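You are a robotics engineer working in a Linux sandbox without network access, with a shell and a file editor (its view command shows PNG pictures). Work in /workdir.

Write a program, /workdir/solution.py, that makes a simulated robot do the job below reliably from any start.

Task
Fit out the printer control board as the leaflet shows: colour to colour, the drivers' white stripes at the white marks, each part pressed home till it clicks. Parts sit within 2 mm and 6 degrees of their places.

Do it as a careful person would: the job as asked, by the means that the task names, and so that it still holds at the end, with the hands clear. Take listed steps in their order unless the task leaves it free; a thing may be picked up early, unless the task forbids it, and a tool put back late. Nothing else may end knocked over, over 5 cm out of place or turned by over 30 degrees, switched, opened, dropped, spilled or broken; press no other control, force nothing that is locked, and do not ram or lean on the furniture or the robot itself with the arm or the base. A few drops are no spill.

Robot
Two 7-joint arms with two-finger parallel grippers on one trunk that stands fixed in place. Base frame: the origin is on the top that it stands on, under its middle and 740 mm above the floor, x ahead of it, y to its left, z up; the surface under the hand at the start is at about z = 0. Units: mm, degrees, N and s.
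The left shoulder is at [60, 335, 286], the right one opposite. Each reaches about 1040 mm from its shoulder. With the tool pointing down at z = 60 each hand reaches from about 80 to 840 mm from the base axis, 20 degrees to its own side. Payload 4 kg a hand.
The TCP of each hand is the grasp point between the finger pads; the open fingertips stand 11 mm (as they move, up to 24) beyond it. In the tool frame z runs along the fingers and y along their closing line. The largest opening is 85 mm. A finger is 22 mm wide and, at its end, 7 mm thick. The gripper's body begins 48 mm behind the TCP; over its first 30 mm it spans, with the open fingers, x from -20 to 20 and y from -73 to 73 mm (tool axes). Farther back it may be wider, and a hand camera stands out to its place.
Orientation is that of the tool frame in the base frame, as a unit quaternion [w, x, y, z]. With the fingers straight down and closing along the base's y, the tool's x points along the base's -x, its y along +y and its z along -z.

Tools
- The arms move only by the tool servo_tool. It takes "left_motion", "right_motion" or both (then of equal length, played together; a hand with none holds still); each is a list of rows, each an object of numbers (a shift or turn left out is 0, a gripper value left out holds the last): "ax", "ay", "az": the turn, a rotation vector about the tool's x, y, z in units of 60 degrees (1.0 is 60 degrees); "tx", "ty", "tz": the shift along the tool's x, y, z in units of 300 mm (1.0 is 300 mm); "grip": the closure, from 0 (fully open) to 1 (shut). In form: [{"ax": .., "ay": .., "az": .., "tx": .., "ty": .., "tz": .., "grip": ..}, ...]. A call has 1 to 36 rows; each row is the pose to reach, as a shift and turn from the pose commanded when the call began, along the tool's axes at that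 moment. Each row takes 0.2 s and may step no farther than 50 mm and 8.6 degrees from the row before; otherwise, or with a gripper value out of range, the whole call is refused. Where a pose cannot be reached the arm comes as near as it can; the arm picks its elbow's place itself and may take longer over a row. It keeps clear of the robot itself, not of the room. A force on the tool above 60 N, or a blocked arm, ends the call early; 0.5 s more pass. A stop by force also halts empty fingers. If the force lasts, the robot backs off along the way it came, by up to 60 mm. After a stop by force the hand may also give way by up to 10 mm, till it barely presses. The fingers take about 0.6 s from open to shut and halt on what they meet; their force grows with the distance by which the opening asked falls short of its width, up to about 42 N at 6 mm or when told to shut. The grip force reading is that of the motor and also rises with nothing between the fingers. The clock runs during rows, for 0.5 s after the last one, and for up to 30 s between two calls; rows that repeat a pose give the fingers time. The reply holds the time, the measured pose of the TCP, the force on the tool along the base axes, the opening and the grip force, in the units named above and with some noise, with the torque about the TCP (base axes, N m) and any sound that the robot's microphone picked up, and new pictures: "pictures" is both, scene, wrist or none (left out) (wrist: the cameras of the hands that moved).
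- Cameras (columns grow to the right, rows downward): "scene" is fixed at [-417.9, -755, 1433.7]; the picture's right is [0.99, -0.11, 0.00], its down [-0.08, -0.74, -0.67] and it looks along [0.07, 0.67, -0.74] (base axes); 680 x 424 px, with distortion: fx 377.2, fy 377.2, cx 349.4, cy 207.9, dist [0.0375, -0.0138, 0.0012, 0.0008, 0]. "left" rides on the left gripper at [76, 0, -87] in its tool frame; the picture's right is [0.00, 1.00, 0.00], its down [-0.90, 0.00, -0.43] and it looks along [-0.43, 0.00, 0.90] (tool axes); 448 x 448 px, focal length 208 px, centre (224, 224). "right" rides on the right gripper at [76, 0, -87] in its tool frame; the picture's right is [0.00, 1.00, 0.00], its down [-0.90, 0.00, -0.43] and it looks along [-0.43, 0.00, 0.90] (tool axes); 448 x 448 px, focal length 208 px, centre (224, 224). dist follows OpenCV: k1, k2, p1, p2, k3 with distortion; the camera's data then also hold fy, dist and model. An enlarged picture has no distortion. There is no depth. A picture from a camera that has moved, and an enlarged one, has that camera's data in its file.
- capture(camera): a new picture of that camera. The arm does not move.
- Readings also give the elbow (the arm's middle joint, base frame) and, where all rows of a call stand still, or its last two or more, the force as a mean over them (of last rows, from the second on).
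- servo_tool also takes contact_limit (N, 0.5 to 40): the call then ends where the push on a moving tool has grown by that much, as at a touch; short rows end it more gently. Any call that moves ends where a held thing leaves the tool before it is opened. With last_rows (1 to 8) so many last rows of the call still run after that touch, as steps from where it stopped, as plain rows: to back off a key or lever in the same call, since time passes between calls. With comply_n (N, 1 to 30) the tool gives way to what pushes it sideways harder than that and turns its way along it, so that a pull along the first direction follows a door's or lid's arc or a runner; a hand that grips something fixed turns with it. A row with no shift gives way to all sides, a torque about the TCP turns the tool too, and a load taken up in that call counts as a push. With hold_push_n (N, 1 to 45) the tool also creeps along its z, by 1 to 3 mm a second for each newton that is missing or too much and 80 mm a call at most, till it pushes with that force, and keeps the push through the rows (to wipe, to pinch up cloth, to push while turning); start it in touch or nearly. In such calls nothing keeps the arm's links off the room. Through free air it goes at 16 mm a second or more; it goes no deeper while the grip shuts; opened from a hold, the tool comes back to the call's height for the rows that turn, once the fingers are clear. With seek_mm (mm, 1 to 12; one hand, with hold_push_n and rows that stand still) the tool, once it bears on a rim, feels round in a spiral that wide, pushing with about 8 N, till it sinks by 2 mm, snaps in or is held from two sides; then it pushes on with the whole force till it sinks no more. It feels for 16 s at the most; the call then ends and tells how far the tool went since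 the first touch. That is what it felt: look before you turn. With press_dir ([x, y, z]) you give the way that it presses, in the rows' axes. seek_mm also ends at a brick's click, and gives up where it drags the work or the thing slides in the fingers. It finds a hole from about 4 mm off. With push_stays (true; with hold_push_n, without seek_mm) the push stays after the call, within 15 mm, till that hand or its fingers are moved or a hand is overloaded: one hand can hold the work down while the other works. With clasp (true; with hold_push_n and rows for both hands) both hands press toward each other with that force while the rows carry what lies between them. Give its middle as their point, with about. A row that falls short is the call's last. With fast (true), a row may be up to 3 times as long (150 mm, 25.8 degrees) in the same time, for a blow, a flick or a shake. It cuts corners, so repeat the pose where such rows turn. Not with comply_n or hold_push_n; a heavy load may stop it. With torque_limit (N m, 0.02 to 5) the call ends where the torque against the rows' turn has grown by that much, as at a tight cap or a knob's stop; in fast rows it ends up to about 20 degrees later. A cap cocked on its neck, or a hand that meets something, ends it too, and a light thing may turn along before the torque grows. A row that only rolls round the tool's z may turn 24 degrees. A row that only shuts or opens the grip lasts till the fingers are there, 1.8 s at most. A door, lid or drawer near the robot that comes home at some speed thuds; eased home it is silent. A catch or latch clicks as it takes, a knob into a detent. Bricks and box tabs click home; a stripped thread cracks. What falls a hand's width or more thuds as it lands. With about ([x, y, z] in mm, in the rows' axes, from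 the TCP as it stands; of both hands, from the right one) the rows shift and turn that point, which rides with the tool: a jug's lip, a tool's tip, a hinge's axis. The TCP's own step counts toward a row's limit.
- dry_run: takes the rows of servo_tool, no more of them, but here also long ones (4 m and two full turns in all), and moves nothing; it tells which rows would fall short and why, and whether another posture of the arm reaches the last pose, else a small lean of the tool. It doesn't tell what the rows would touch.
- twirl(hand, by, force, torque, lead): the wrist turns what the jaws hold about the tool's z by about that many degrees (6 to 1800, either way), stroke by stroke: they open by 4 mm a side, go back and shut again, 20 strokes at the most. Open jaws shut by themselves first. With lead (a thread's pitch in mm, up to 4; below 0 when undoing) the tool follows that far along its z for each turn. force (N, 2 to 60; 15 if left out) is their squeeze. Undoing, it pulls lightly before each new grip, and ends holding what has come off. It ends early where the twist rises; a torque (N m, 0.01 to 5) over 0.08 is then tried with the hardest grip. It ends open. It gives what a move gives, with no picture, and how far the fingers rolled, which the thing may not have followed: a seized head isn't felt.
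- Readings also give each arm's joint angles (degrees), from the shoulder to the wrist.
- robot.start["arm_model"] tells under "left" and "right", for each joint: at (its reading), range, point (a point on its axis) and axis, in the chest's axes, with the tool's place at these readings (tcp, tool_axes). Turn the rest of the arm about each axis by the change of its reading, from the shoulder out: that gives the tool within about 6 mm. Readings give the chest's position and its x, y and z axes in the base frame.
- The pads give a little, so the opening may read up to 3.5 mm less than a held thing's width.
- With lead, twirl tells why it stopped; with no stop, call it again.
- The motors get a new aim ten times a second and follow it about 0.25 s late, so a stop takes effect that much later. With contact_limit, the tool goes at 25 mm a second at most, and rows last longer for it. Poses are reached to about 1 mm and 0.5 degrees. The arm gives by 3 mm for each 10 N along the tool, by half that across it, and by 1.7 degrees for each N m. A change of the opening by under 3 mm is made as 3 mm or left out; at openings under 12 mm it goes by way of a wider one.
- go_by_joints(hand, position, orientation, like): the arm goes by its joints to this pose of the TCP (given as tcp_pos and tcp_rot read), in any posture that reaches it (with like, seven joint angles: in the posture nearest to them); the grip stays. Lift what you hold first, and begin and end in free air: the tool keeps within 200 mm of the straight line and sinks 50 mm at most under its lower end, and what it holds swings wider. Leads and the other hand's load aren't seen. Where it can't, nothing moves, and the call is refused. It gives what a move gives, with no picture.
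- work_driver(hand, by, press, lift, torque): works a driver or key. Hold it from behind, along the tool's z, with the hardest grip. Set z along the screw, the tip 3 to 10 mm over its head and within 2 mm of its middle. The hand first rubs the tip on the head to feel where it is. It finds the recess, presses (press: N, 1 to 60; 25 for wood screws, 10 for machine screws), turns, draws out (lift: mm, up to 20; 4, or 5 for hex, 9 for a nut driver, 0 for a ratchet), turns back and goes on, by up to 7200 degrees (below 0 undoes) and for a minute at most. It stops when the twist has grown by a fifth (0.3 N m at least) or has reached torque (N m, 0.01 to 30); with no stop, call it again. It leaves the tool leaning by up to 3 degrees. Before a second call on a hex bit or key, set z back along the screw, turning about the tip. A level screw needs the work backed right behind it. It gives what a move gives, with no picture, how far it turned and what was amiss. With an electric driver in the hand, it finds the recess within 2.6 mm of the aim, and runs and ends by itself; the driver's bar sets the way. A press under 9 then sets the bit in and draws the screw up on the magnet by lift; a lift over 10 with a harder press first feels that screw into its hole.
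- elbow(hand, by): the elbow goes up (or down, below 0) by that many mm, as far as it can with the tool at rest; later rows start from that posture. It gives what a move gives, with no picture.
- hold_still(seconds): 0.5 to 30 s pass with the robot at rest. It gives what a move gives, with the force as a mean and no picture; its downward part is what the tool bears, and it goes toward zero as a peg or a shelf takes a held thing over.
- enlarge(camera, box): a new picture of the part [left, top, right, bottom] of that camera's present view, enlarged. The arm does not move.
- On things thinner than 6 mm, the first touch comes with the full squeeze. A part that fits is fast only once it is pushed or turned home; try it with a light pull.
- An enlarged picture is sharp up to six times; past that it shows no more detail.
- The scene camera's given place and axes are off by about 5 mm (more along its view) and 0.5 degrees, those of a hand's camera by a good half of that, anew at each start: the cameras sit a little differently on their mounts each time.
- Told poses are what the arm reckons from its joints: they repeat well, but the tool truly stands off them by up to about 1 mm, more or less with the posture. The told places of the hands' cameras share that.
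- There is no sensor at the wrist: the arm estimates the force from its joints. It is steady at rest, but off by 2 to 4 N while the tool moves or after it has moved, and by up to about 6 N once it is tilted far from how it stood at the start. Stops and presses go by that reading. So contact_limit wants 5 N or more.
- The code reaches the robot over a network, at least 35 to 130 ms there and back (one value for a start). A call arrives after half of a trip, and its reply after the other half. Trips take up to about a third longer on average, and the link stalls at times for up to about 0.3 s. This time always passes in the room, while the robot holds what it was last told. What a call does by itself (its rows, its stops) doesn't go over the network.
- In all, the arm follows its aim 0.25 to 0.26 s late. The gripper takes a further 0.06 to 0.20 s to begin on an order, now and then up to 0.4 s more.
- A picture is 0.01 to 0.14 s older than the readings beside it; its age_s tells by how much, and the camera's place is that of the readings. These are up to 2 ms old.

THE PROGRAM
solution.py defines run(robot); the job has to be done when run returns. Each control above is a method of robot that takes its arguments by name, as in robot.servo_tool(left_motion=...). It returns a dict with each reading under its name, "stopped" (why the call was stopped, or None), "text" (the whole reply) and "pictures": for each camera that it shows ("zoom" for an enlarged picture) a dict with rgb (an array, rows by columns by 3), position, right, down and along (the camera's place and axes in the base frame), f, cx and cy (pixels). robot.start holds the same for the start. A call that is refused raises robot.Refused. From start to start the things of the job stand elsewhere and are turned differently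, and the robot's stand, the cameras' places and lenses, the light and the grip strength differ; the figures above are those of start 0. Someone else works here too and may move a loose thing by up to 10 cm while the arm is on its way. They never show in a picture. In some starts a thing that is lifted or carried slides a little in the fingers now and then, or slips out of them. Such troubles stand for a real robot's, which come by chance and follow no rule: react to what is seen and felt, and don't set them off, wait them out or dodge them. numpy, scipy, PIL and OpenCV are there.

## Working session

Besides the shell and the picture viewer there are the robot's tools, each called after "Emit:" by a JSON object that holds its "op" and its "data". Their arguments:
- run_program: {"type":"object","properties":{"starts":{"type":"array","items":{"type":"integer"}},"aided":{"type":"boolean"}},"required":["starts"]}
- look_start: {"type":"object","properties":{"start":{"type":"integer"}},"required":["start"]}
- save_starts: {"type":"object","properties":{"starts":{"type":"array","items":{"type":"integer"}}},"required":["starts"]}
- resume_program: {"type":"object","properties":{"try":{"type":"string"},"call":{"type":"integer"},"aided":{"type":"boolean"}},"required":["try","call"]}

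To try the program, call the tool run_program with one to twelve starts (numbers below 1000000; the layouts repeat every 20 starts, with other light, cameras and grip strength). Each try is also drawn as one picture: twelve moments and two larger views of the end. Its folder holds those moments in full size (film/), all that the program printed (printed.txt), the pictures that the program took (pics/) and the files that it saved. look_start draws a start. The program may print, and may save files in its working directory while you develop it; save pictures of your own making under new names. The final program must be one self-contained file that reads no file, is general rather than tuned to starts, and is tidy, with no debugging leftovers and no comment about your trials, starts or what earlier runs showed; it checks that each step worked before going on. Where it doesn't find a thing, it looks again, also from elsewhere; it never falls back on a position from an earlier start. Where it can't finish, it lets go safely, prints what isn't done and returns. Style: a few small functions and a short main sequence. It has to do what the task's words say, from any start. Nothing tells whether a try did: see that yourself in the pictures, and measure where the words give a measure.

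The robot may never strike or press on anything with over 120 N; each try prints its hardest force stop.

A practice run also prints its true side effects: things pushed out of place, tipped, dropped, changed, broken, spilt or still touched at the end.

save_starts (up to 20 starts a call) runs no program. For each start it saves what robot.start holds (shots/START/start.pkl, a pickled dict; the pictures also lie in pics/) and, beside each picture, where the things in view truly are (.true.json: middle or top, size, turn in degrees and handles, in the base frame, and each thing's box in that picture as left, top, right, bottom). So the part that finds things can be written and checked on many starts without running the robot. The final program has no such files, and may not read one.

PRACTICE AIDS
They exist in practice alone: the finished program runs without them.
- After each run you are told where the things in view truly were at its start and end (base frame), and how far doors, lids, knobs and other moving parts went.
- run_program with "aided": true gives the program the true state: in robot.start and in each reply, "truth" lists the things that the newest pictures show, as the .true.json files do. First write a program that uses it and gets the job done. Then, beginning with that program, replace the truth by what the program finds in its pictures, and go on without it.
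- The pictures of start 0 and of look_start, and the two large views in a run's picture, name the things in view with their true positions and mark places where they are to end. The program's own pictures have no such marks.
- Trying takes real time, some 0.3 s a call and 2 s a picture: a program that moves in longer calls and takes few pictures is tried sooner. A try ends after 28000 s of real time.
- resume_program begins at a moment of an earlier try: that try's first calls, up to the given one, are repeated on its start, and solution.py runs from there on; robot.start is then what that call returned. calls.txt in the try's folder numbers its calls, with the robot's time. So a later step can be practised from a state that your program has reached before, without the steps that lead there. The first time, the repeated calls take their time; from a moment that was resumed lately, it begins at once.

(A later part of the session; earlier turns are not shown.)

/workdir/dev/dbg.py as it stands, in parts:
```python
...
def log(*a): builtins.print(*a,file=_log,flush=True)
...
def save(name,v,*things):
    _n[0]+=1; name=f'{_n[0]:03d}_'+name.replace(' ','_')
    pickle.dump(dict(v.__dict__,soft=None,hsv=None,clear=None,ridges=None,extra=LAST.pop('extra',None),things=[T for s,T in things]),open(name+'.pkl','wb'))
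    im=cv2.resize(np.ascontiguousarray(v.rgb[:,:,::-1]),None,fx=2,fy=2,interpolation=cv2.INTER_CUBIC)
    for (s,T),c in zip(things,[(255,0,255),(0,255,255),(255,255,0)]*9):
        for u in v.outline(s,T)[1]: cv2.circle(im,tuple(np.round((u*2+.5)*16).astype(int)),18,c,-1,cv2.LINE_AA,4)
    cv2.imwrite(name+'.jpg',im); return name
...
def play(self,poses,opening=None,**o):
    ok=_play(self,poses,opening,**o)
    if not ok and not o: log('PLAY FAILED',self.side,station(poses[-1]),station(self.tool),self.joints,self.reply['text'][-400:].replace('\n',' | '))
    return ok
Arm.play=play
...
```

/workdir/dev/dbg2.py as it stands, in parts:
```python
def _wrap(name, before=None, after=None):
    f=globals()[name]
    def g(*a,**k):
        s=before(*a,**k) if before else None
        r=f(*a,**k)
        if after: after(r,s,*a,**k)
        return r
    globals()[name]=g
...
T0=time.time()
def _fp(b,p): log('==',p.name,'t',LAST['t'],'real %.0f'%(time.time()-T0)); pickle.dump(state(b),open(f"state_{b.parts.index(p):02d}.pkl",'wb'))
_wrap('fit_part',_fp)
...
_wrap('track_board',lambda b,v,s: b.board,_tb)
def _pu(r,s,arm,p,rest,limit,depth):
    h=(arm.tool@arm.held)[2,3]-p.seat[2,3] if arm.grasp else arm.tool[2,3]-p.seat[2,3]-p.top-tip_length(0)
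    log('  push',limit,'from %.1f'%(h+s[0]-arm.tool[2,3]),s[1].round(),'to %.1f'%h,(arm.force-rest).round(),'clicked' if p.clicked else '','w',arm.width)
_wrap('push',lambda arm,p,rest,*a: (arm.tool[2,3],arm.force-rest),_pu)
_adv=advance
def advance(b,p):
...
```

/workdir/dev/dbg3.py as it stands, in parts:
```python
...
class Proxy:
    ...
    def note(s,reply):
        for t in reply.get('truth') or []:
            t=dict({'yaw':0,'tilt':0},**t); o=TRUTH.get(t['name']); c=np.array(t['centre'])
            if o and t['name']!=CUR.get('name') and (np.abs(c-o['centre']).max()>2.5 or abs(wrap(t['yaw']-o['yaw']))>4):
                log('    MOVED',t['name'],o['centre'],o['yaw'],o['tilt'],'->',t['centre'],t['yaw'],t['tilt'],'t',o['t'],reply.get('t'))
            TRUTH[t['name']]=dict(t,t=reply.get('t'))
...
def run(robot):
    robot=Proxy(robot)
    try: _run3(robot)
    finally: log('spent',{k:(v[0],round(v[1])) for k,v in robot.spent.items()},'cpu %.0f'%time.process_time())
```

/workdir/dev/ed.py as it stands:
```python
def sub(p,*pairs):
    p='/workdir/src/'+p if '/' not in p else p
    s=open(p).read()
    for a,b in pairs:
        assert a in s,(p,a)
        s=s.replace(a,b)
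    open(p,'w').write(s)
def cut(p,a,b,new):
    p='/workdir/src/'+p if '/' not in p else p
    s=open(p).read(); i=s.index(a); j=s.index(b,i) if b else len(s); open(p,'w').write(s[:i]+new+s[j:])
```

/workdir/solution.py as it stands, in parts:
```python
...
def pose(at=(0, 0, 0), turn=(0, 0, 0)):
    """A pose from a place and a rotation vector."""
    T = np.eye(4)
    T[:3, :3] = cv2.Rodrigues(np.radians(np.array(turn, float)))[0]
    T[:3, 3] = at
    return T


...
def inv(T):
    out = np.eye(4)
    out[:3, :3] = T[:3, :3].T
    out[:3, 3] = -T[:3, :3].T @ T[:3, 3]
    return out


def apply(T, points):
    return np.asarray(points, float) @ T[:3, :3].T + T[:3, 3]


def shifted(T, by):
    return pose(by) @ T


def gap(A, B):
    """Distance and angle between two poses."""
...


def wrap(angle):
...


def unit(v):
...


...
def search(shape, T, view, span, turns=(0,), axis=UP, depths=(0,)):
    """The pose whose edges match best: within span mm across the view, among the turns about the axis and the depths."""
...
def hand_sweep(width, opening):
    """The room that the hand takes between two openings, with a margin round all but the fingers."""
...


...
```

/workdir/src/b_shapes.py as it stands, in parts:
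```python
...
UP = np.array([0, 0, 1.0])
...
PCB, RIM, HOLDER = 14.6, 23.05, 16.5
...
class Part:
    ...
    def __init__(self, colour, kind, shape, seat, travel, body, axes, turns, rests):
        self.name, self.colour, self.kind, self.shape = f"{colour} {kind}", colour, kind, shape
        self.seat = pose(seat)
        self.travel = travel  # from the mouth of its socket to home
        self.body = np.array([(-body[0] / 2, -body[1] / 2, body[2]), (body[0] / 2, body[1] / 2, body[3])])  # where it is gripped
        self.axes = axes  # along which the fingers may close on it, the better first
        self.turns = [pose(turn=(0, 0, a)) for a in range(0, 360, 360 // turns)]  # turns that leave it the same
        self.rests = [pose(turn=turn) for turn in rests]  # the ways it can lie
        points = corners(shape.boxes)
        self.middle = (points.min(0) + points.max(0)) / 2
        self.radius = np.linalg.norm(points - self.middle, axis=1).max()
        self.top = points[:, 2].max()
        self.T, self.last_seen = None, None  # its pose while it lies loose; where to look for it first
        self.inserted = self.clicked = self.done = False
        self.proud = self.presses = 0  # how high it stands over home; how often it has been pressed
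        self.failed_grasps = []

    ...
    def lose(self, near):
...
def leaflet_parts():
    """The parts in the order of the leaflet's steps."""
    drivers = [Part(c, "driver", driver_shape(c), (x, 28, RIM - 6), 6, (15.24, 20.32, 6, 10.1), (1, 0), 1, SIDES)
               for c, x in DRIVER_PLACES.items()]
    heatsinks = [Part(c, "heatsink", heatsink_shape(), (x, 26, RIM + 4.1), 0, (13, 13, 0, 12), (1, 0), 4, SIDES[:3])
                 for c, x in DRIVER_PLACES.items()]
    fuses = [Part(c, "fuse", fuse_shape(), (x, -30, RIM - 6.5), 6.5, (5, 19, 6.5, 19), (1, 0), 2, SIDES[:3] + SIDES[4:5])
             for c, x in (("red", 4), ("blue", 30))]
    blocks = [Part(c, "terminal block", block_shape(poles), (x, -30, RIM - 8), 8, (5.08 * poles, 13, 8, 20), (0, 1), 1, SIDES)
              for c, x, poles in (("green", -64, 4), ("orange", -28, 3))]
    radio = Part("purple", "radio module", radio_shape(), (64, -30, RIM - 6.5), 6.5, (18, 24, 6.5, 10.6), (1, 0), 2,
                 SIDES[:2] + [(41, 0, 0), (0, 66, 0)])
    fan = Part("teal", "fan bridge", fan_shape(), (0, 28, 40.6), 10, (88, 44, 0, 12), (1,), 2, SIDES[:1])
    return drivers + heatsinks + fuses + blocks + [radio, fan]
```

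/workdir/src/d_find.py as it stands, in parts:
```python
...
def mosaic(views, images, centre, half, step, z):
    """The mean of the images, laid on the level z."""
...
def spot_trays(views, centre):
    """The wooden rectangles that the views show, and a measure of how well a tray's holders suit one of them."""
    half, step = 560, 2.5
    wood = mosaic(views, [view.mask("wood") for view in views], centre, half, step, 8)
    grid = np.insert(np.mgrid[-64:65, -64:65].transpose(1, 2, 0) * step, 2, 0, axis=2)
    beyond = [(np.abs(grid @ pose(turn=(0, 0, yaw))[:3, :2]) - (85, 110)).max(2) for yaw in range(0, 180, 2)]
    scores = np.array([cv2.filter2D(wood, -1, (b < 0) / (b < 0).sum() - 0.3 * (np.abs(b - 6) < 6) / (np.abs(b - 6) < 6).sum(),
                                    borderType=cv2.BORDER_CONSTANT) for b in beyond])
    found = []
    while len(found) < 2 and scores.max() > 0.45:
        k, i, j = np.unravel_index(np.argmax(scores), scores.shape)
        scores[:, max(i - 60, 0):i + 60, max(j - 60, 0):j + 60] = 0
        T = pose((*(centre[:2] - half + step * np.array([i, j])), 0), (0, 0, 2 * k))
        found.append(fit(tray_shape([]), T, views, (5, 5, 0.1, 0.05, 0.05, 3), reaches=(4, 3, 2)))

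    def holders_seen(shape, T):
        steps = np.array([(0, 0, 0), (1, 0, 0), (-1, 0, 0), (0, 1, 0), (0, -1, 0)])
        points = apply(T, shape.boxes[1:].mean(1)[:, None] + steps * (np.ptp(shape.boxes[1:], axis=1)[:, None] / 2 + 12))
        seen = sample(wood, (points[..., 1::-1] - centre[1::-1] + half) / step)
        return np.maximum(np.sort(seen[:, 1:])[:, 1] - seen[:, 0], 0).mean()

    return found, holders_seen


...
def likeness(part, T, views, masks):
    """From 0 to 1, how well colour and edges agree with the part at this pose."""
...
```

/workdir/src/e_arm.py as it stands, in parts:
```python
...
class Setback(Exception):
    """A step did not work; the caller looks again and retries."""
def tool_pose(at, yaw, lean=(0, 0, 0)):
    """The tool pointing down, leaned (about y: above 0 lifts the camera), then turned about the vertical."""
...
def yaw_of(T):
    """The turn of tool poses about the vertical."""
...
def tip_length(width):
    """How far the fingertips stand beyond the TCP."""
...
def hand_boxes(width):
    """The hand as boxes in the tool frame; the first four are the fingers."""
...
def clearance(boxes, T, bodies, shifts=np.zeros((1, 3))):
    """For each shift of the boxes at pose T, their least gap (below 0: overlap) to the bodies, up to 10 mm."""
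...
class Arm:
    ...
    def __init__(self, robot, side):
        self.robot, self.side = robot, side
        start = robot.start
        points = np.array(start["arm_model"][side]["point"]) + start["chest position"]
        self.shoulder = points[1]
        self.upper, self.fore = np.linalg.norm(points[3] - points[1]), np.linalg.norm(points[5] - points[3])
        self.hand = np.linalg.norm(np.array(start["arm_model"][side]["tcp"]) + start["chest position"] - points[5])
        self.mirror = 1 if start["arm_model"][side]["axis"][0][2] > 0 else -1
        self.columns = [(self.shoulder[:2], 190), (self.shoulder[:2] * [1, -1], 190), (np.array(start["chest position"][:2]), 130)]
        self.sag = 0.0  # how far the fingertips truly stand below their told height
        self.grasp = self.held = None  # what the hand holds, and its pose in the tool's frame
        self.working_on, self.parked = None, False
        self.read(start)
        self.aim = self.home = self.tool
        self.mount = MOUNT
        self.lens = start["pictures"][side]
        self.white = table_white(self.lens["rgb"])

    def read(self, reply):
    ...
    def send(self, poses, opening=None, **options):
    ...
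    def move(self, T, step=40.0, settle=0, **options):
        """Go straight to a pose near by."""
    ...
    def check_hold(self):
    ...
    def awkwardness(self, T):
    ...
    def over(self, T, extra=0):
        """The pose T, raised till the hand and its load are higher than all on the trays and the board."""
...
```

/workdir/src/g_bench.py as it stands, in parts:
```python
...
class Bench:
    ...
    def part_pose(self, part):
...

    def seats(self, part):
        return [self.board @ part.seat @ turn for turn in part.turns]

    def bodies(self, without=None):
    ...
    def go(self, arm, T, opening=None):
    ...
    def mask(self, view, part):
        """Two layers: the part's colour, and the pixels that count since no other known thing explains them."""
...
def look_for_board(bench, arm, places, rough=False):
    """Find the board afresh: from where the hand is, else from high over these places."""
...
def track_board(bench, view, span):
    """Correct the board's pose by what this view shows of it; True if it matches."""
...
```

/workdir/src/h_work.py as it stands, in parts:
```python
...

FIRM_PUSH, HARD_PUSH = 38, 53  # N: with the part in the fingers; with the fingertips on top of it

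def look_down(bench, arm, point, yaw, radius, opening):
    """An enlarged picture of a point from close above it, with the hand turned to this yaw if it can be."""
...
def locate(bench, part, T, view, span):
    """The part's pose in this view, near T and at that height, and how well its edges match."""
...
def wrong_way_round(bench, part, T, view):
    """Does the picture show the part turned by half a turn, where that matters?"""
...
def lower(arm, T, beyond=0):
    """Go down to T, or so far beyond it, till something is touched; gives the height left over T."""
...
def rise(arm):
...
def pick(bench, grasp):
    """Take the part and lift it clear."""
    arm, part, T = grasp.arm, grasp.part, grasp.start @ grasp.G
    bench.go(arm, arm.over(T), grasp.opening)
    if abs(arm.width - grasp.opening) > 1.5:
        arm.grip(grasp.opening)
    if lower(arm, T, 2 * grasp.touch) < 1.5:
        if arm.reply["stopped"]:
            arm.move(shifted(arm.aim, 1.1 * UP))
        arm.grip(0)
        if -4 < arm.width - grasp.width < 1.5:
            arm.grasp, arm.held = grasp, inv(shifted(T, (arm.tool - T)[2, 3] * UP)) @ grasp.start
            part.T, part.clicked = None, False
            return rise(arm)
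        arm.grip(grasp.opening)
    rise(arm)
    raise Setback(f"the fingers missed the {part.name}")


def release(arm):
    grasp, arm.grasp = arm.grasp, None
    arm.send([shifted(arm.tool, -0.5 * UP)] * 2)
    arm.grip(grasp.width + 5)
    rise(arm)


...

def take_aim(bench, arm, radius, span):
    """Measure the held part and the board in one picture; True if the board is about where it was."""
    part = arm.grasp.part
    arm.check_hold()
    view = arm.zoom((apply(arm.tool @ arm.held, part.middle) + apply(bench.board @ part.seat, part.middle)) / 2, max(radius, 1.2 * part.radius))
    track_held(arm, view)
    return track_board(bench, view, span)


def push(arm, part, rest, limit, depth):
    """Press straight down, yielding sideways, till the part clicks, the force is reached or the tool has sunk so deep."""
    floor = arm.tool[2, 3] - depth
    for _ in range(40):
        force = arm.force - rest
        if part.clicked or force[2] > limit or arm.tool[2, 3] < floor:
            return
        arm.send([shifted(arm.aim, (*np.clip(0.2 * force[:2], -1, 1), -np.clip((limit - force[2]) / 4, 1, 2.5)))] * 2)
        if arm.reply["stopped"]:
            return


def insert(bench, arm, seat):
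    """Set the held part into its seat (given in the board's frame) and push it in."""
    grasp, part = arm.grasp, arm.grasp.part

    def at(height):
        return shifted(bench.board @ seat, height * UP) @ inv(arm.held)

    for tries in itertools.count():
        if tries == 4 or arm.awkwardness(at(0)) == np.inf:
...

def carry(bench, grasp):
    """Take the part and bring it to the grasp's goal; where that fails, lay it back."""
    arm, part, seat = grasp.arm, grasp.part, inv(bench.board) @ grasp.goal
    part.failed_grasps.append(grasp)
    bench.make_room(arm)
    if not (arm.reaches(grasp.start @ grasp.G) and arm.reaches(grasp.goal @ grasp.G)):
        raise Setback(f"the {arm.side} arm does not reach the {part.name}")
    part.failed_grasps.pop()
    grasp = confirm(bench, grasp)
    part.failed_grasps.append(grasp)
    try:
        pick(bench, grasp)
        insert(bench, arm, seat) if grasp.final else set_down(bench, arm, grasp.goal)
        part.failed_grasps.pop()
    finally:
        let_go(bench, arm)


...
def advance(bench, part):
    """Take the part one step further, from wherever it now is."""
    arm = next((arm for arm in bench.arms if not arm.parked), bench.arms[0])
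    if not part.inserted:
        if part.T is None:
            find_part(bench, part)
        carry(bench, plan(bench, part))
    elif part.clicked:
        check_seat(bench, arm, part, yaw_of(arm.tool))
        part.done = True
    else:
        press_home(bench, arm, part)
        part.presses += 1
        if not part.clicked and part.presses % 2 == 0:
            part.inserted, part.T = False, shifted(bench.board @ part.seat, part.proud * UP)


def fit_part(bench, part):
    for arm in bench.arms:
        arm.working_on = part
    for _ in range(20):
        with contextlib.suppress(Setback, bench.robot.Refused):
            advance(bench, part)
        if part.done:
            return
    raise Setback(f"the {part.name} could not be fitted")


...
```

```bash
cd /workdir; cat > /tmp/e.py <<'E'
exec(open('dev/ed.py').read())
sub('b_shapes.py',('(x, 26, RIM + 4.1)','(x, 27, RIM + 4.1)'),
 ('self.inserted = self.clicked = self.done = False','self.inserted = self.done = False'))
sub('e_arm.py',('''        self.working_on, self.parked = None, False
''','''        self.parked = False
        self.clicks = 0  # parts heard to snap in, less those heard to pop out
'''),
('''        for sound in re.findall(r"snap|\\bpop", str(reply.get("heard", ""))):
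            if self.working_on:
                self.working_on.clicked = sound == "snap"
''','''        self.clicks += sum(1 if sound == "snap" else -1 for sound in re.findall(r"snap|\\bpop", str(reply.get("heard", ""))))
'''))
sub('g_bench.py',('''    def seats(self''','''    def clicked(self):
        """Is one part more fast on the board than the finished ones?"""
        return sum(arm.clicks for arm in self.arms) > sum(part.done for part in self.parts)

    def seats(self'''))
sub('d_find.py',('''wood = mosaic(views, [view.mask("wood") for view in views], centre, half, step, 8)''','''wood = mosaic(views, [view.mask("wood") for view in views], centre, half, step, 8).astype(np.float32)'''))
sub('h_work.py',('FIRM_PUSH, HARD_PUSH = 38, 53','FIRM_PUSH, HARD_PUSH = 28, 53'),
('part.T, part.clicked = None, False','part.T = None'),
('''    grasp, arm.grasp = arm.grasp, None
    arm.send([shifted(arm.tool, -0.5 * UP)] * 2)
''','''    """Ease off the push, open the fingers a little and rise."""
    grasp, arm.grasp = arm.grasp, None
    arm.move(shifted(arm.tool, -0.8 * UP), step=2, settle=1)
'''),
('''def take_aim(bench, arm, radius, span):''','''def take_aim(bench, arm, span):'''),
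('max(radius, 1.2 * part.radius)','max(48, 1.2 * part.radius)'),
('def push(arm, part, rest, limit, depth):','def push(bench, arm, rest, limit, depth):'),
('if part.clicked or force[2] > limit','if bench.clicked() or force[2] > limit'),
('''    for arm in bench.arms:
        arm.working_on = part
''',''))
cut('h_work.py','def insert(','def carry(','''def hover(bench, arm, seat):
    """Bring the held part over its seat (given in the board's frame), wherever the board now stands."""
    for _ in range(4):
        if arm.awkwardness(bench.board @ seat @ inv(arm.held)) == np.inf:
            break
        bench.go(arm, arm.over(bench.board @ seat @ inv(arm.held)))
        if not take_aim(bench, arm, 8):
            look_for_board(bench, arm, [bench.board[:3, 3]] * 3)
        elif gap(arm.tool, arm.over(bench.board @ seat @ inv(arm.held)))[0] < 12:
            return
    raise Setback(f"the {arm.grasp.part.name} cannot be brought to its place")


def insert(bench, arm, seat):
    """Set the held part into its seat and push it in."""
    grasp, part = arm.grasp, arm.grasp.part

    def at(height):
        return shifted(bench.board @ seat, height * UP) @ inv(arm.held)

    hover(bench, arm, seat)
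    for tries, (x, y) in enumerate(((0, 0), (0, 0), (0.9, 0), (-0.9, 0), (0, 0.9), (0, -0.9))):
        if clearance(hand_sweep(grasp.width, grasp.width + 4), at(grasp.spare + 1.5), bench.bodies(part))[0] < 0:
            raise Setback(f"the fingers have no room at the place of the {part.name}")
        if lower(arm, at(part.travel + 4)) > 1.5:
            arm.move(shifted(arm.aim, 4 * UP))
        if not take_aim(bench, arm, 2.5):
            hover(bench, arm, seat)
            lower(arm, at(part.travel + 4))
        offset = np.r_[unit(arm.tool[:2, 1]) @ [[y, -x], [x, y]], 0]
        arm.move(shifted(at(part.travel + 2), offset), settle=1, contact_limit=10)
        rest = arm.force
        arm.move(shifted(at(-1.5), offset), step=1.5, contact_limit=7)
        push(bench, arm, rest, 11 + 3 * tries, part.travel + 3)
        arm.check_hold()
        height = (arm.tool - at(0))[2, 3]
        if bench.clicked() or height < part.travel - 1.5 or not part.travel:
            push(bench, arm, rest, FIRM_PUSH, max(height, 0) + 0.5)
            part.inserted, part.proud = True, max(0, (arm.tool - at(0))[2, 3])
            return release(arm)
        if tries == 0:
            ray = arm.held[:3, 3] - arm.mount[:3, 3]
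            arm.held = shifted(arm.held, ray * (part.travel - height) / (arm.tool[2, :3] @ ray))
        arm.move(at(part.travel + 4), step=4)
    rise(arm)
    raise Setback(f"the {part.name} does not go in")


def check_seat(bench, arm, part, yaw):
    """Look whether the part stands in its place, the right way round; if not, it counts as loose again."""
    part.proud *= not bench.clicked()
    view = look_down(bench, arm, apply(bench.board @ part.seat, part.middle), yaw, part.radius + 30, 0)
    if not track_board(bench, view, 4):
        look_for_board(bench, arm, [bench.board[:3, 3]] * 3)
        raise Setback("the control board has moved")
    seat = bench.part_pose(part)
    T, match = (seat, 1) if bench.clicked() else locate(bench, part, seat, view, 3)
    distance, angle = gap(T, seat)
    if match < 0.3:
        part.lose(seat[:3, 3])
    elif wrong_way_round(bench, part, T, view):
        part.inserted, part.T = False, T @ pose(turn=(0, 0, 180))
    elif distance > 2.5 + 0.4 * part.proud or angle > 6:
        part.inserted, part.T = False, T
    if not part.inserted:
        raise Setback(f"the {part.name} is not in its place")


def press_home(bench, arm, part):
    """Press on the part with the shut fingertips till it clicks."""
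    def on_top(yaw):
        return bench.board @ part.seat @ tool_pose((0, 0, part.top + tip_length(0)), yaw)

    yaw = min(range(0, 360, 90), key=lambda yaw: arm.awkwardness(on_top(yaw)) + gap(on_top(yaw), arm.tool)[1] / 200
              + 5 * (clearance(hand_boxes(0), on_top(yaw), bench.bodies(part))[0] < 1.5))
    check_seat(bench, arm, part, yaw_of(on_top(yaw)))
    bench.go(arm, arm.over(on_top(yaw)), 0)
    rest = arm.force
    if lower(arm, shifted(on_top(yaw), (part.proud + 3) * UP), part.proud + 5) < 1.5:
        push(bench, arm, rest, HARD_PUSH, part.proud + 5)
    part.proud = np.clip((arm.tool - on_top(yaw))[2, 3], 0, part.travel + 2)
    arm.move(shifted(on_top(yaw), 15 * UP), step=6)
    rise(arm)


''')
sub('h_work.py',('elif part.clicked:','elif bench.clicked():'),('if not part.clicked and part.presses','if not bench.clicked() and part.presses'))
sub('dev/dbg2.py',('def _pu(r,s,arm,p,rest,limit,depth):\n','def _pu(r,s,b,arm,rest,limit,depth):\n    p=LAST["part"]\n'),("'clicked' if p.clicked","'clicked' if b.clicked()"),
 ("lambda arm,p,rest,*a: (arm.tool","lambda b,arm,rest,*a: (arm.tool"),("def _fp(b,p): log(","def _fp(b,p): LAST['part']=p; log("),
 ("_adv=advance","_wrap('wrong_way_round',None,lambda r,s,b,p,T,v: len(p.turns)==1 and p.inserted and log('  way round',save('way '+p.name,v,(p.shape,T)),r,'%.2f %.2f'%(b.likeness(p,T,v),b.likeness(p,T@pose(turn=(0,0,180)),v))))\n_adv=advance"))
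sub('dev/dbg3.py',("'cpu %.0f'%time.process_time())","'cpu %.0f'%time.process_time(),'rss',__import__('resource').getrusage(0).ru_maxrss//1024)"),
 ("abs(wrap(t['yaw']-o['yaw']))>4)","(abs(wrap(t['yaw']-o['yaw']))>4 and t['tilt']<45))"))
sub('dev/dbg.py',(",self.reply['text'][-400:].replace('\\n',' | '))",",self.force)"))
E
python3 /tmp/e.py && ./build.sh dev/dbg.py dev/dbg2.py dev/dbg3.py && grep -n "clicked\|working_on" src/*.py; python3 -m pyflakes solution.py 2>/dev/null | head; cat > dev/sum.py <<'E'
# usage: sum.py runprefix : one block per start with the events that matter
import sys,glob,re
for f in sorted(glob.glob(f'/workdir/runs/{sys.argv[1]}*/log.txt'),key=lambda f:int(f.split('_start')[1].split('/')[0])):
    L=open(f).read().splitlines(); print('#####',f.split('/')[-2]); part='survey'; last=None
    for l in L:
        if l.startswith('=='): part=l[3:].split(' t ')[0]
        m=re.match(r'\s+TRUE \[(.*?)\].*tilt (\d+)/(\d+)',l)
        big=m and (max(abs(float(x)) for x in m.group(1).split())>2.2 or abs(int(m.group(2))-int(m.group(3)))>5)
        if big or re.search('SETBACK|GAVE|REFUSED|STOPPED|END|spent|thud|pop|PLAY',l) or ('MOVED' in l and not (last and 'MOVED' in last)):
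            print(f'  {part[:14]:14}|',('held ' if big and 'held' in last else '')+l.strip()[:150 if 'spent' not in l else 0]+(l[-18:] if 'spent' in l else ''))
        last=l
E
(while true; do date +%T; free -m | sed -n 2p; sleep 120; done > /tmp/mem.log 2>&1 &); pkill -f "top -bn1"
```

```text
src/g_bench.py:27:    def clicked(self):
src/h_work.py:131:        if bench.clicked() or force[2] > limit or arm.tool[2, 3] < floor:
src/h_work.py:174:        if bench.clicked() or height < part.travel - 1.5 or not part.travel:
src/h_work.py:188:    part.proud *= not bench.clicked()
src/h_work.py:194:    T, match = (seat, 1) if bench.clicked() else locate(bench, part, seat, view, 3)
src/h_work.py:261:    elif bench.clicked():
src/h_work.py:267:        if not bench.clicked() and part.presses % 2 == 0:
```

Emit:
{"op": "run_program", "data": {"starts": [0,2,3,4,5,7,9,16], "aided": true}}

```text
start 0: the program ran to its end; ended at 1158 s after 862 calls; force stops 0; side effects: none; picture: runs/020_start0/film.png
truly, at the start (base frame, mm): printer control board middle [289.0, -72.0, 25.0], turned -89.0 degrees; red stepper driver middle [233.0, 198.0, 13.0], turned -89.0 degrees; green stepper driver middle [235.0, 118.0, 13.0], turned -89.0 degrees; blue stepper driver middle [283.0, 199.0, 13.0], turned -89.0 degrees; yellow stepper driver middle [285.0, 119.0, 13.0], turned -89.0 degrees; red heat sink middle [326.0, 234.0, 14.0], turned 29.0 degrees; green heat sink middle [340.0, 107.0, 14.0], turned 40.0 degrees; blue heat sink middle [403.0, 154.0, 14.0], turned -173.0 degrees; yellow heat sink middle [388.0, 122.0, 14.0], turned -89.0 degrees; red fuse middle [275.0, -304.0, 11.0], turned -28.0 degrees; blue fuse middle [236.0, -335.0, 11.0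], turned -109.0 degrees; green terminal block middle [270.0, -229.0, 15.0], turned -47.0 degrees; orange terminal block middle [303.0, -211.0, 15.0], turned 80.0 degrees; radio module middle [305.0, -363.0, 15.0], turned -108.0 degrees; fan bridge middle [368.0, -295.0, 14.0], turned -90.0 degrees; fuse parts board middle [308.0, -295.0, 8.0], turned -90.0 degrees
truly, at the end (base frame, mm): printer control board middle [289.0, -72.0, 25.0], turned -89.0 degrees; red stepper driver middle [316.0, -30.0, 22.0], turned -88.0 degrees; green stepper driver middle [317.0, -58.0, 22.0], turned -89.0 degrees; blue stepper driver middle [318.0, -86.0, 22.0], turned -88.0 degrees; yellow stepper driver middle [318.0, -114.0, 22.0], turned -88.0 degrees; red heat sink middle [315.0, -30.0, 33.0], turned 1.0 degrees; green heat sink middle [316.0, -58.0, 33.0], turned 1.0 degrees; blue heat sink middle [317.0, -86.0, 33.0], turned 91.0 degrees; yellow heat sink middle [317.0, -114.0, 33.0], turned 91.0 degrees; red fuse middle [259.0, -77.0, 26.0], turned 91.0 degrees; blue fuse middle [260.0, -103.0, 26.0], turned -89.0 degrees; green terminal block middle [258.0, -9.0, 26.0], turned -89.0 degrees; orange terminal block middle [259.0, -45.0, 26.0], turned -89.0 degrees; radio module middle [261.0, -137.0, 24.0], turned -88.0 degrees; fan bridge middle [317.0, -72.0, 47.0], turned -89.0 degrees; teal t-shirt middle [225.0, 477.0, 44.0], its own corners (two of the hem, then the upper outer ends) [[234.0, 383.0, 4.0], [206.0, 487.0, 2.0], [354.0, 396.0, 12.0], [166.0, 408.0, 1.0]], the middle of its top edge [258.0, 587.0, 5.0], 12% lying open
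setbacks 3 refused 0 snaps 14 gave up 0 END t 1158.3 real 1854

start 2: the program ran to its end; ended at 1167 s after 884 calls; force stops 0; side effects: none; picture: runs/020_start2/film.png
truly, at the start (base frame, mm): printer control board middle [323.0, -173.0, 25.0], turned 32.0 degrees; red stepper driver middle [235.0, 93.0, 13.0], turned -88.0 degrees; green stepper driver middle [238.0, 13.0, 13.0], turned -88.0 degrees; blue stepper driver middle [285.0, 95.0, 13.0], turned -88.0 degrees; yellow stepper driver middle [288.0, 15.0, 13.0], turned -88.0 degrees; red heat sink middle [344.0, -8.0, 14.0], turned 62.0 degrees; green heat sink middle [352.0, 41.0, 14.0], turned -16.0 degrees; blue heat sink middle [394.0, 30.0, 14.0], turned -128.0 degrees; yellow heat sink middle [347.0, 134.0, 14.0], turned -118.0 degrees; red fuse middle [298.0, -394.0, 11.0], turned 166.0 degrees; blue fuse middle [328.0, -345.0, 11.0], turned -17.0 degrees; green terminal block middle [242.0, -323.0, 15.0], turned -7.0 degrees; orange terminal block middle [242.0, -379.0, 15.0], turned -147.0 degrees; radio module middle [290.0, -435.0, 17.0], turned -90.0 degrees; fan bridge middle [368.0, -395.0, 14.0], turned -90.0 degrees; driver parts board middle [312.0, 56.0, 8.0], turned -88.0 degrees
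truly, at the end (base frame, mm): printer control board middle [324.0, -173.0, 25.0], turned 31.0 degrees; red stepper driver middle [273.0, -171.0, 22.0], turned 31.0 degrees; green stepper driver middle [297.0, -157.0, 22.0], turned 31.0 degrees; blue stepper driver middle [321.0, -142.0, 22.0], turned 31.0 degrees; yellow stepper driver middle [345.0, -127.0, 22.0], turned 31.0 degrees; red heat sink middle [274.0, -172.0, 33.0], turned 121.0 degrees; green heat sink middle [298.0, -158.0, 33.0], turned 122.0 degrees; blue heat sink middle [322.0, -143.0, 33.0], turned 122.0 degrees; yellow heat sink middle [346.0, -128.0, 33.0], turned 121.0 degrees; red fuse middle [343.0, -196.0, 27.0], turned 31.0 degrees; blue fuse middle [365.0, -184.0, 26.0], turned 31.0 degrees; green terminal block middle [285.0, -232.0, 26.0], turned 31.0 degrees; orange terminal block middle [316.0, -213.0, 26.0], turned 32.0 degrees; radio module middle [394.0, -165.0, 24.0], turned -147.0 degrees; fan bridge middle [309.0, -149.0, 47.0], turned -149.0 degrees; teal t-shirt middle [225.0, 377.0, 44.0], its own corners (two of the hem, then the upper outer ends) [[234.0, 283.0, 4.0], [206.0, 387.0, 2.0], [354.0, 296.0, 12.0], [166.0, 308.0, 1.0]], the middle of its top edge [258.0, 487.0, 5.0], 12% lying open
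setbacks 0 refused 0 snaps 14 gave up 0 END t 1166.8 real 1917

start 3: the program ran to its end; ended at 1134 s after 850 calls; force stops 0; side effects: none; picture: runs/020_start3/film.png
truly, at the start (base frame, mm): printer control board middle [264.0, -210.0, 25.0], turned -92.0 degrees; red stepper driver middle [224.0, 50.0, 13.0], turned -91.0 degrees; green stepper driver middle [223.0, -30.0, 13.0], turned -91.0 degrees; blue stepper driver middle [274.0, 49.0, 13.0], turned -91.0 degrees; yellow stepper driver middle [273.0, -31.0, 13.0], turned -91.0 degrees; red heat sink middle [269.0, 83.0, 14.0], turned -136.0 degrees; green heat sink middle [324.0, 43.0, 14.0], turned 7.0 degrees; blue heat sink middle [371.0, 3.0, 14.0], turned -82.0 degrees; yellow heat sink middle [387.0, -48.0, 14.0], turned -17.0 degrees; red fuse middle [212.0, -449.0, 11.0], turned -128.0 degrees; blue fuse middle [321.0, -482.0, 11.0], turned -142.0 degrees; green terminal block middle [228.0, -341.0, 10.0], turned -179.0 degrees; orange terminal block middle [281.0, -368.0, 15.0], turned -76.0 degrees; radio module middle [290.0, -485.0, 17.0], turned -90.0 degrees; fan bridge middle [382.0, -501.0, 14.0], turned -85.0 degrees; fuse parts board middle [308.0, -445.0, 8.0], turned -90.0 degrees
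truly, at the end (base frame, mm): printer control board middle [264.0, -210.0, 25.0], turned -92.0 degrees; red stepper driver middle [294.0, -169.0, 22.0], turned -92.0 degrees; green stepper driver middle [293.0, -197.0, 22.0], turned -92.0 degrees; blue stepper driver middle [292.0, -225.0, 22.0], turned -92.0 degrees; yellow stepper driver middle [291.0, -253.0, 22.0], turned -92.0 degrees; red heat sink middle [293.0, -169.0, 33.0], turned 178.0 degrees; green heat sink middle [292.0, -197.0, 33.0], turned -2.0 degrees; blue heat sink middle [291.0, -225.0, 33.0], turned -93.0 degrees; red fuse middle [216.0, -458.0, 11.0], turned -129.0 degrees; blue fuse middle [233.0, -239.0, 26.0], turned 88.0 degrees; green terminal block middle [237.0, -145.0, 26.0], turned -92.0 degrees; orange terminal block middle [235.0, -181.0, 26.0], turned -92.0 degrees; radio module middle [232.0, -273.0, 24.0], turned 87.0 degrees; fan bridge middle [292.0, -211.0, 47.0], turned -93.0 degrees; teal t-shirt middle [225.0, 327.0, 44.0], its own corners (two of the hem, then the upper outer ends) [[234.0, 233.0, 4.0], [206.0, 337.0, 2.0], [354.0, 246.0, 12.0], [166.0, 258.0, 1.0]], the middle of its top edge [258.0, 437.0, 5.0], 12% lying open
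setbacks 11 refused 0 snaps 14 gave up 1 END t 1134.1 real 1896

start 4: the program ran to its end; ended at 1081 s after 863 calls; force stops 0; side effects: none; picture: runs/020_start4/film.png
truly, at the start (base frame, mm): printer control board middle [291.0, -93.0, 25.0], turned -167.0 degrees; red stepper driver middle [233.0, 195.0, 13.0], turned -90.0 degrees; green stepper driver middle [233.0, 115.0, 13.0], turned -90.0 degrees; blue stepper driver middle [283.0, 195.0, 13.0], turned -90.0 degrees; yellow stepper driver middle [283.0, 115.0, 13.0], turned -90.0 degrees; red heat sink middle [400.0, 198.0, 14.0], turned 141.0 degrees; green heat sink middle [379.0, 76.0, 14.0], turned 123.0 degrees; blue heat sink middle [406.0, 226.0, 14.0], turned -90.0 degrees; yellow heat sink middle [380.0, 158.0, 14.0], turned 122.0 degrees; red fuse middle [283.0, -219.0, 11.0], turned 93.0 degrees; blue fuse middle [323.0, -355.0, 11.0], turned 35.0 degrees; green terminal block middle [234.0, -334.0, 15.0], turned -166.0 degrees; orange terminal block middle [269.0, -290.0, 15.0], turned 17.0 degrees; radio module middle [211.0, -370.0, 15.0], turned 51.0 degrees; fan bridge middle [368.0, -295.0, 14.0], turned -90.0 degrees; control board leaflet middle [593.0, -73.0, 133.0], turned -96.0 degrees
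truly, at the end (base frame, mm): printer control board middle [291.0, -93.0, 25.0], turned -167.0 degrees; red stepper driver middle [338.0, -111.0, 22.0], turned -167.0 degrees; green stepper driver middle [311.0, -117.0, 22.0], turned -167.0 degrees; blue stepper driver middle [284.0, -123.0, 22.0], turned -167.0 degrees; yellow stepper driver middle [256.0, -130.0, 22.0], turned -167.0 degrees; red heat sink middle [338.0, -110.0, 33.0], turned 103.0 degrees; green heat sink middle [311.0, -116.0, 33.0], turned -77.0 degrees; blue heat sink middle [283.0, -122.0, 33.0], turned 103.0 degrees; yellow heat sink middle [256.0, -129.0, 33.0], turned 13.0 degrees; red fuse middle [280.0, -65.0, 27.0], turned 13.0 degrees; blue fuse middle [255.0, -71.0, 26.0], turned -167.0 degrees; green terminal block middle [347.0, -49.0, 26.0], turned -167.0 degrees; orange terminal block middle [312.0, -57.0, 26.0], turned -167.0 degrees; radio module middle [222.0, -78.0, 24.0], turned -167.0 degrees; fan bridge middle [297.0, -120.0, 47.0], turned -167.0 degrees; teal t-shirt middle [225.0, 477.0, 44.0], its own corners (two of the hem, then the upper outer ends) [[234.0, 383.0, 4.0], [206.0, 487.0, 2.0], [354.0, 396.0, 12.0], [166.0, 408.0, 1.0]], the middle of its top edge [258.0, 587.0, 5.0], 12% lying open
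setbacks 1 refused 0 snaps 14 gave up 0 END t 1080.9 real 1775

start 5: the program ran to its end; ended at 1340 s after 925 calls; force stops 0; side effects: none; picture: runs/020_start5/film.png
truly, at the start (base frame, mm): printer control board middle [291.0, 34.0, 25.0], turned -91.0 degrees; red stepper driver middle [233.0, 295.0, 13.0], turned -90.0 degrees; green stepper driver middle [233.0, 215.0, 13.0], turned -90.0 degrees; blue stepper driver middle [283.0, 295.0, 13.0], turned -90.0 degrees; yellow stepper driver middle [283.0, 215.0, 13.0], turned -90.0 degrees; red heat sink middle [405.0, 277.0, 14.0], turned -25.0 degrees; green heat sink middle [395.0, 248.0, 14.0], turned -90.0 degrees; blue heat sink middle [381.0, 330.0, 14.0], turned 57.0 degrees; yellow heat sink middle [258.0, 330.0, 14.0], turned -157.0 degrees; red fuse middle [286.0, -176.0, 11.0], turned -104.0 degrees; blue fuse middle [322.0, -172.0, 11.0], turned -119.0 degrees; green terminal block middle [255.0, -161.0, 15.0], turned -99.0 degrees; orange terminal block middle [202.0, -130.0, 15.0], turned -120.0 degrees; radio module middle [283.0, -252.0, 15.0], turned -69.0 degrees; fan bridge middle [398.0, -181.0, 14.0], turned -100.0 degrees; control board leaflet middle [576.0, 0.0, 133.0], turned -93.0 degrees
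truly, at the end (base frame, mm): printer control board middle [291.0, 34.0, 25.0], turned -91.0 degrees; red stepper driver middle [319.0, 76.0, 22.0], turned -90.0 degrees; green stepper driver middle [319.0, 48.0, 22.0], turned -91.0 degrees; blue stepper driver middle [319.0, 20.0, 22.0], turned -90.0 degrees; yellow stepper driver middle [318.0, -8.0, 22.0], turned -90.0 degrees; green heat sink middle [318.0, 48.0, 33.0], turned 179.0 degrees; blue heat sink middle [318.0, 20.0, 33.0], turned -1.0 degrees; yellow heat sink middle [317.0, -8.0, 33.0], turned -91.0 degrees; red fuse middle [290.0, -172.0, 11.0], turned -110.0 degrees; blue fuse middle [261.0, 4.0, 27.0], turned -91.0 degrees; green terminal block middle [262.0, 98.0, 26.0], turned -91.0 degrees; orange terminal block middle [261.0, 62.0, 26.0], turned -91.0 degrees; radio module middle [260.0, -30.0, 24.0], turned -91.0 degrees; fan bridge middle [319.0, 34.0, 47.0], turned 89.0 degrees; teal t-shirt middle [225.0, 577.0, 44.0], its own corners (two of the hem, then the upper outer ends) [[234.0, 483.0, 4.0], [206.0, 587.0, 2.0], [354.0, 496.0, 12.0], [166.0, 508.0, 1.0]], the middle of its top edge [258.0, 687.0, 5.0], 12% lying open
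setbacks 15 refused 0 snaps 14 gave up 1 END t 1339.5 real 2186

start 7: the program ran to its end; ended at 1427 s after 1049 calls; force stops 0; side effects: none; picture: runs/020_start7/film.png
truly, at the start (base frame, mm): printer control board middle [284.0, -281.0, 25.0], turned -171.0 degrees; red stepper driver middle [228.0, -4.0, 13.0], turned -87.0 degrees; green stepper driver middle [232.0, -84.0, 13.0], turned -87.0 degrees; blue stepper driver middle [277.0, -1.0, 13.0], turned -87.0 degrees; yellow stepper driver middle [282.0, -81.0, 13.0], turned -87.0 degrees; red heat sink middle [379.0, -96.0, 14.0], turned 110.0 degrees; green heat sink middle [263.0, 33.0, 14.0], turned -31.0 degrees; blue heat sink middle [342.0, -36.0, 14.0], turned -27.0 degrees; yellow heat sink middle [323.0, -86.0, 14.0], turned -99.0 degrees; red fuse middle [207.0, -491.0, 11.0], turned 156.0 degrees; blue fuse middle [238.0, -555.0, 19.0], turned -90.0 degrees; green terminal block middle [302.0, -470.0, 15.0], turned -153.0 degrees; orange terminal block middle [202.0, -440.0, 15.0], turned 162.0 degrees; radio module middle [295.0, -555.0, 15.0], turned 124.0 degrees; fan bridge middle [383.0, -571.0, 14.0], turned 89.0 degrees; fuse parts board middle [308.0, -495.0, 8.0], turned -90.0 degrees
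truly, at the end (base frame, mm): printer control board middle [284.0, -281.0, 25.0], turned -171.0 degrees; yellow stepper driver middle [247.0, -316.0, 22.0], turned -171.0 degrees; red heat sink middle [329.0, -301.0, 33.0], turned -170.0 degrees; green heat sink middle [302.0, -305.0, 33.0], turned -171.0 degrees; blue heat sink middle [274.0, -310.0, 33.0], turned 101.0 degrees; yellow heat sink middle [247.0, -315.0, 33.0], turned -81.0 degrees; red fuse middle [275.0, -252.0, 26.0], turned 9.0 degrees; blue fuse middle [249.0, -257.0, 26.0], turned 9.0 degrees; green terminal block middle [342.0, -241.0, 26.0], turned -171.0 degrees; orange terminal block middle [306.0, -247.0, 26.0], turned -171.0 degrees; radio module middle [216.0, -262.0, 25.0], turned -169.0 degrees; fan bridge middle [391.0, -566.0, 14.0], turned 92.0 degrees; teal t-shirt middle [225.0, 277.0, 44.0], its own corners (two of the hem, then the upper outer ends) [[234.0, 183.0, 4.0], [206.0, 287.0, 2.0], [354.0, 196.0, 12.0], [166.0, 208.0, 1.0]], the middle of its top edge [258.0, 387.0, 5.0], 12% lying open
setbacks 14 refused 0 snaps 13 gave up 1 END t 1426.8 real 2302

start 9: the program ran to its end; ended at 1251 s after 921 calls; force stops 0; side effects: none; picture: runs/020_start9/film.png
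truly, at the start (base frame, mm): printer control board middle [324.0, 48.0, 25.0], turned -166.0 degrees; blue stepper driver middle [275.0, 305.0, 13.0], turned -93.0 degrees; yellow stepper driver middle [270.0, 225.0, 13.0], turned -93.0 degrees; red heat sink middle [346.0, 277.0, 14.0], turned 121.0 degrees; green heat sink middle [384.0, 283.0, 14.0], turned -56.0 degrees; blue heat sink middle [368.0, 327.0, 14.0], turned -42.0 degrees; yellow heat sink middle [293.0, 335.0, 14.0], turned -116.0 degrees; red fuse middle [252.0, -191.0, 11.0], turned 99.0 degrees; blue fuse middle [395.0, -133.0, 11.0], turned -76.0 degrees; green terminal block middle [204.0, -160.0, 15.0], turned 31.0 degrees; orange terminal block middle [292.0, -116.0, 15.0], turned -171.0 degrees; radio module middle [290.0, -235.0, 17.0], turned -90.0 degrees; fan bridge middle [372.0, -264.0, 14.0], turned 118.0 degrees; control board leaflet middle [597.0, -17.0, 133.0], turned -82.0 degrees; driver parts board middle [298.0, 264.0, 8.0], turned -93.0 degrees; fuse parts board middle [308.0, -195.0, 8.0], turned -90.0 degrees
truly, at the end (base frame, mm): printer control board middle [324.0, 48.0, 25.0], turned -166.0 degrees; red stepper driver middle [371.0, 31.0, 22.0], turned -166.0 degrees; red heat sink middle [371.0, 32.0, 33.0], turned 103.0 degrees; green heat sink middle [344.0, 25.0, 33.0], turned 104.0 degrees; blue heat sink middle [316.0, 19.0, 33.0], turned -166.0 degrees; yellow heat sink middle [289.0, 12.0, 33.0], turned -166.0 degrees; red fuse middle [313.0, 77.0, 26.0], turned 14.0 degrees; blue fuse middle [287.0, 71.0, 26.0], turned -166.0 degrees; green terminal block middle [379.0, 93.0, 26.0], turned -166.0 degrees; orange terminal block middle [344.0, 84.0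, 26.0], turned -167.0 degrees; radio module middle [254.0, 62.0, 24.0], turned 13.0 degrees; fan bridge middle [330.0, 21.0, 47.0], turned 14.0 degrees; teal t-shirt middle [225.0, 577.0, 44.0], its own corners (two of the hem, then the upper outer ends) [[234.0, 483.0, 4.0], [206.0, 587.0, 2.0], [354.0, 496.0, 12.0], [166.0, 508.0, 1.0]], the middle of its top edge [258.0, 687.0, 5.0], 12% lying open
setbacks 4 refused 0 snaps 14 gave up 0 END t 1251.0 real 1954

start 16: the program ran to its end; ended at 1012 s after 815 calls; force stops 0; side effects: none; picture: runs/020_start16/film.png
truly, at the start (base frame, mm): printer control board middle [284.0, -274.0, 25.0], turned -97.0 degrees; red stepper driver middle [241.0, 24.0, 13.0], turned -102.0 degrees; green stepper driver middle [225.0, -54.0, 13.0], turned -102.0 degrees; blue stepper driver middle [290.0, 14.0, 13.0], turned -102.0 degrees; yellow stepper driver middle [274.0, -64.0, 13.0], turned -102.0 degrees; red heat sink middle [355.0, -63.0, 14.0], turned -43.0 degrees; green heat sink middle [361.0, 28.0, 14.0], turned -150.0 degrees; blue heat sink middle [346.0, -9.0, 14.0], turned 81.0 degrees; yellow heat sink middle [359.0, -120.0, 14.0], turned -121.0 degrees; red fuse middle [261.0, -481.0, 11.0], turned 87.0 degrees; blue fuse middle [324.0, -558.0, 11.0], turned 177.0 degrees; green terminal block middle [233.0, -450.0, 19.0], turned -90.0 degrees; orange terminal block middle [318.0, -431.0, 15.0], turned 64.0 degrees; radio module middle [290.0, -535.0, 17.0], turned -90.0 degrees; fan bridge middle [368.0, -495.0, 14.0], turned -90.0 degrees; driver parts board middle [306.0, -30.0, 8.0], turned -102.0 degrees
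truly, at the end (base frame, mm): printer control board middle [284.0, -274.0, 25.0], turned -97.0 degrees; yellow stepper driver middle [306.0, -319.0, 22.0], turned -97.0 degrees; yellow heat sink middle [305.0, -319.0, 33.0], turned 83.0 degrees; red fuse middle [259.0, -480.0, 11.0], turned 91.0 degrees; blue fuse middle [250.0, -300.0, 26.0], turned 83.0 degrees; green terminal block middle [262.0, -207.0, 26.0], turned -97.0 degrees; orange terminal block middle [257.0, -243.0, 26.0], turned -97.0 degrees; radio module middle [246.0, -334.0, 24.0], turned 83.0 degrees; fan bridge middle [312.0, -278.0, 47.0], turned 83.0 degrees; teal t-shirt middle [225.0, 277.0, 44.0], its own corners (two of the hem, then the upper outer ends) [[234.0, 183.0, 4.0], [206.0, 287.0, 2.0], [354.0, 196.0, 12.0], [166.0, 208.0, 1.0]], the middle of its top edge [258.0, 387.0, 5.0], 12% lying open
setbacks 11 refused 0 snaps 13 gave up 1 END t 1012.4 real 1735
```

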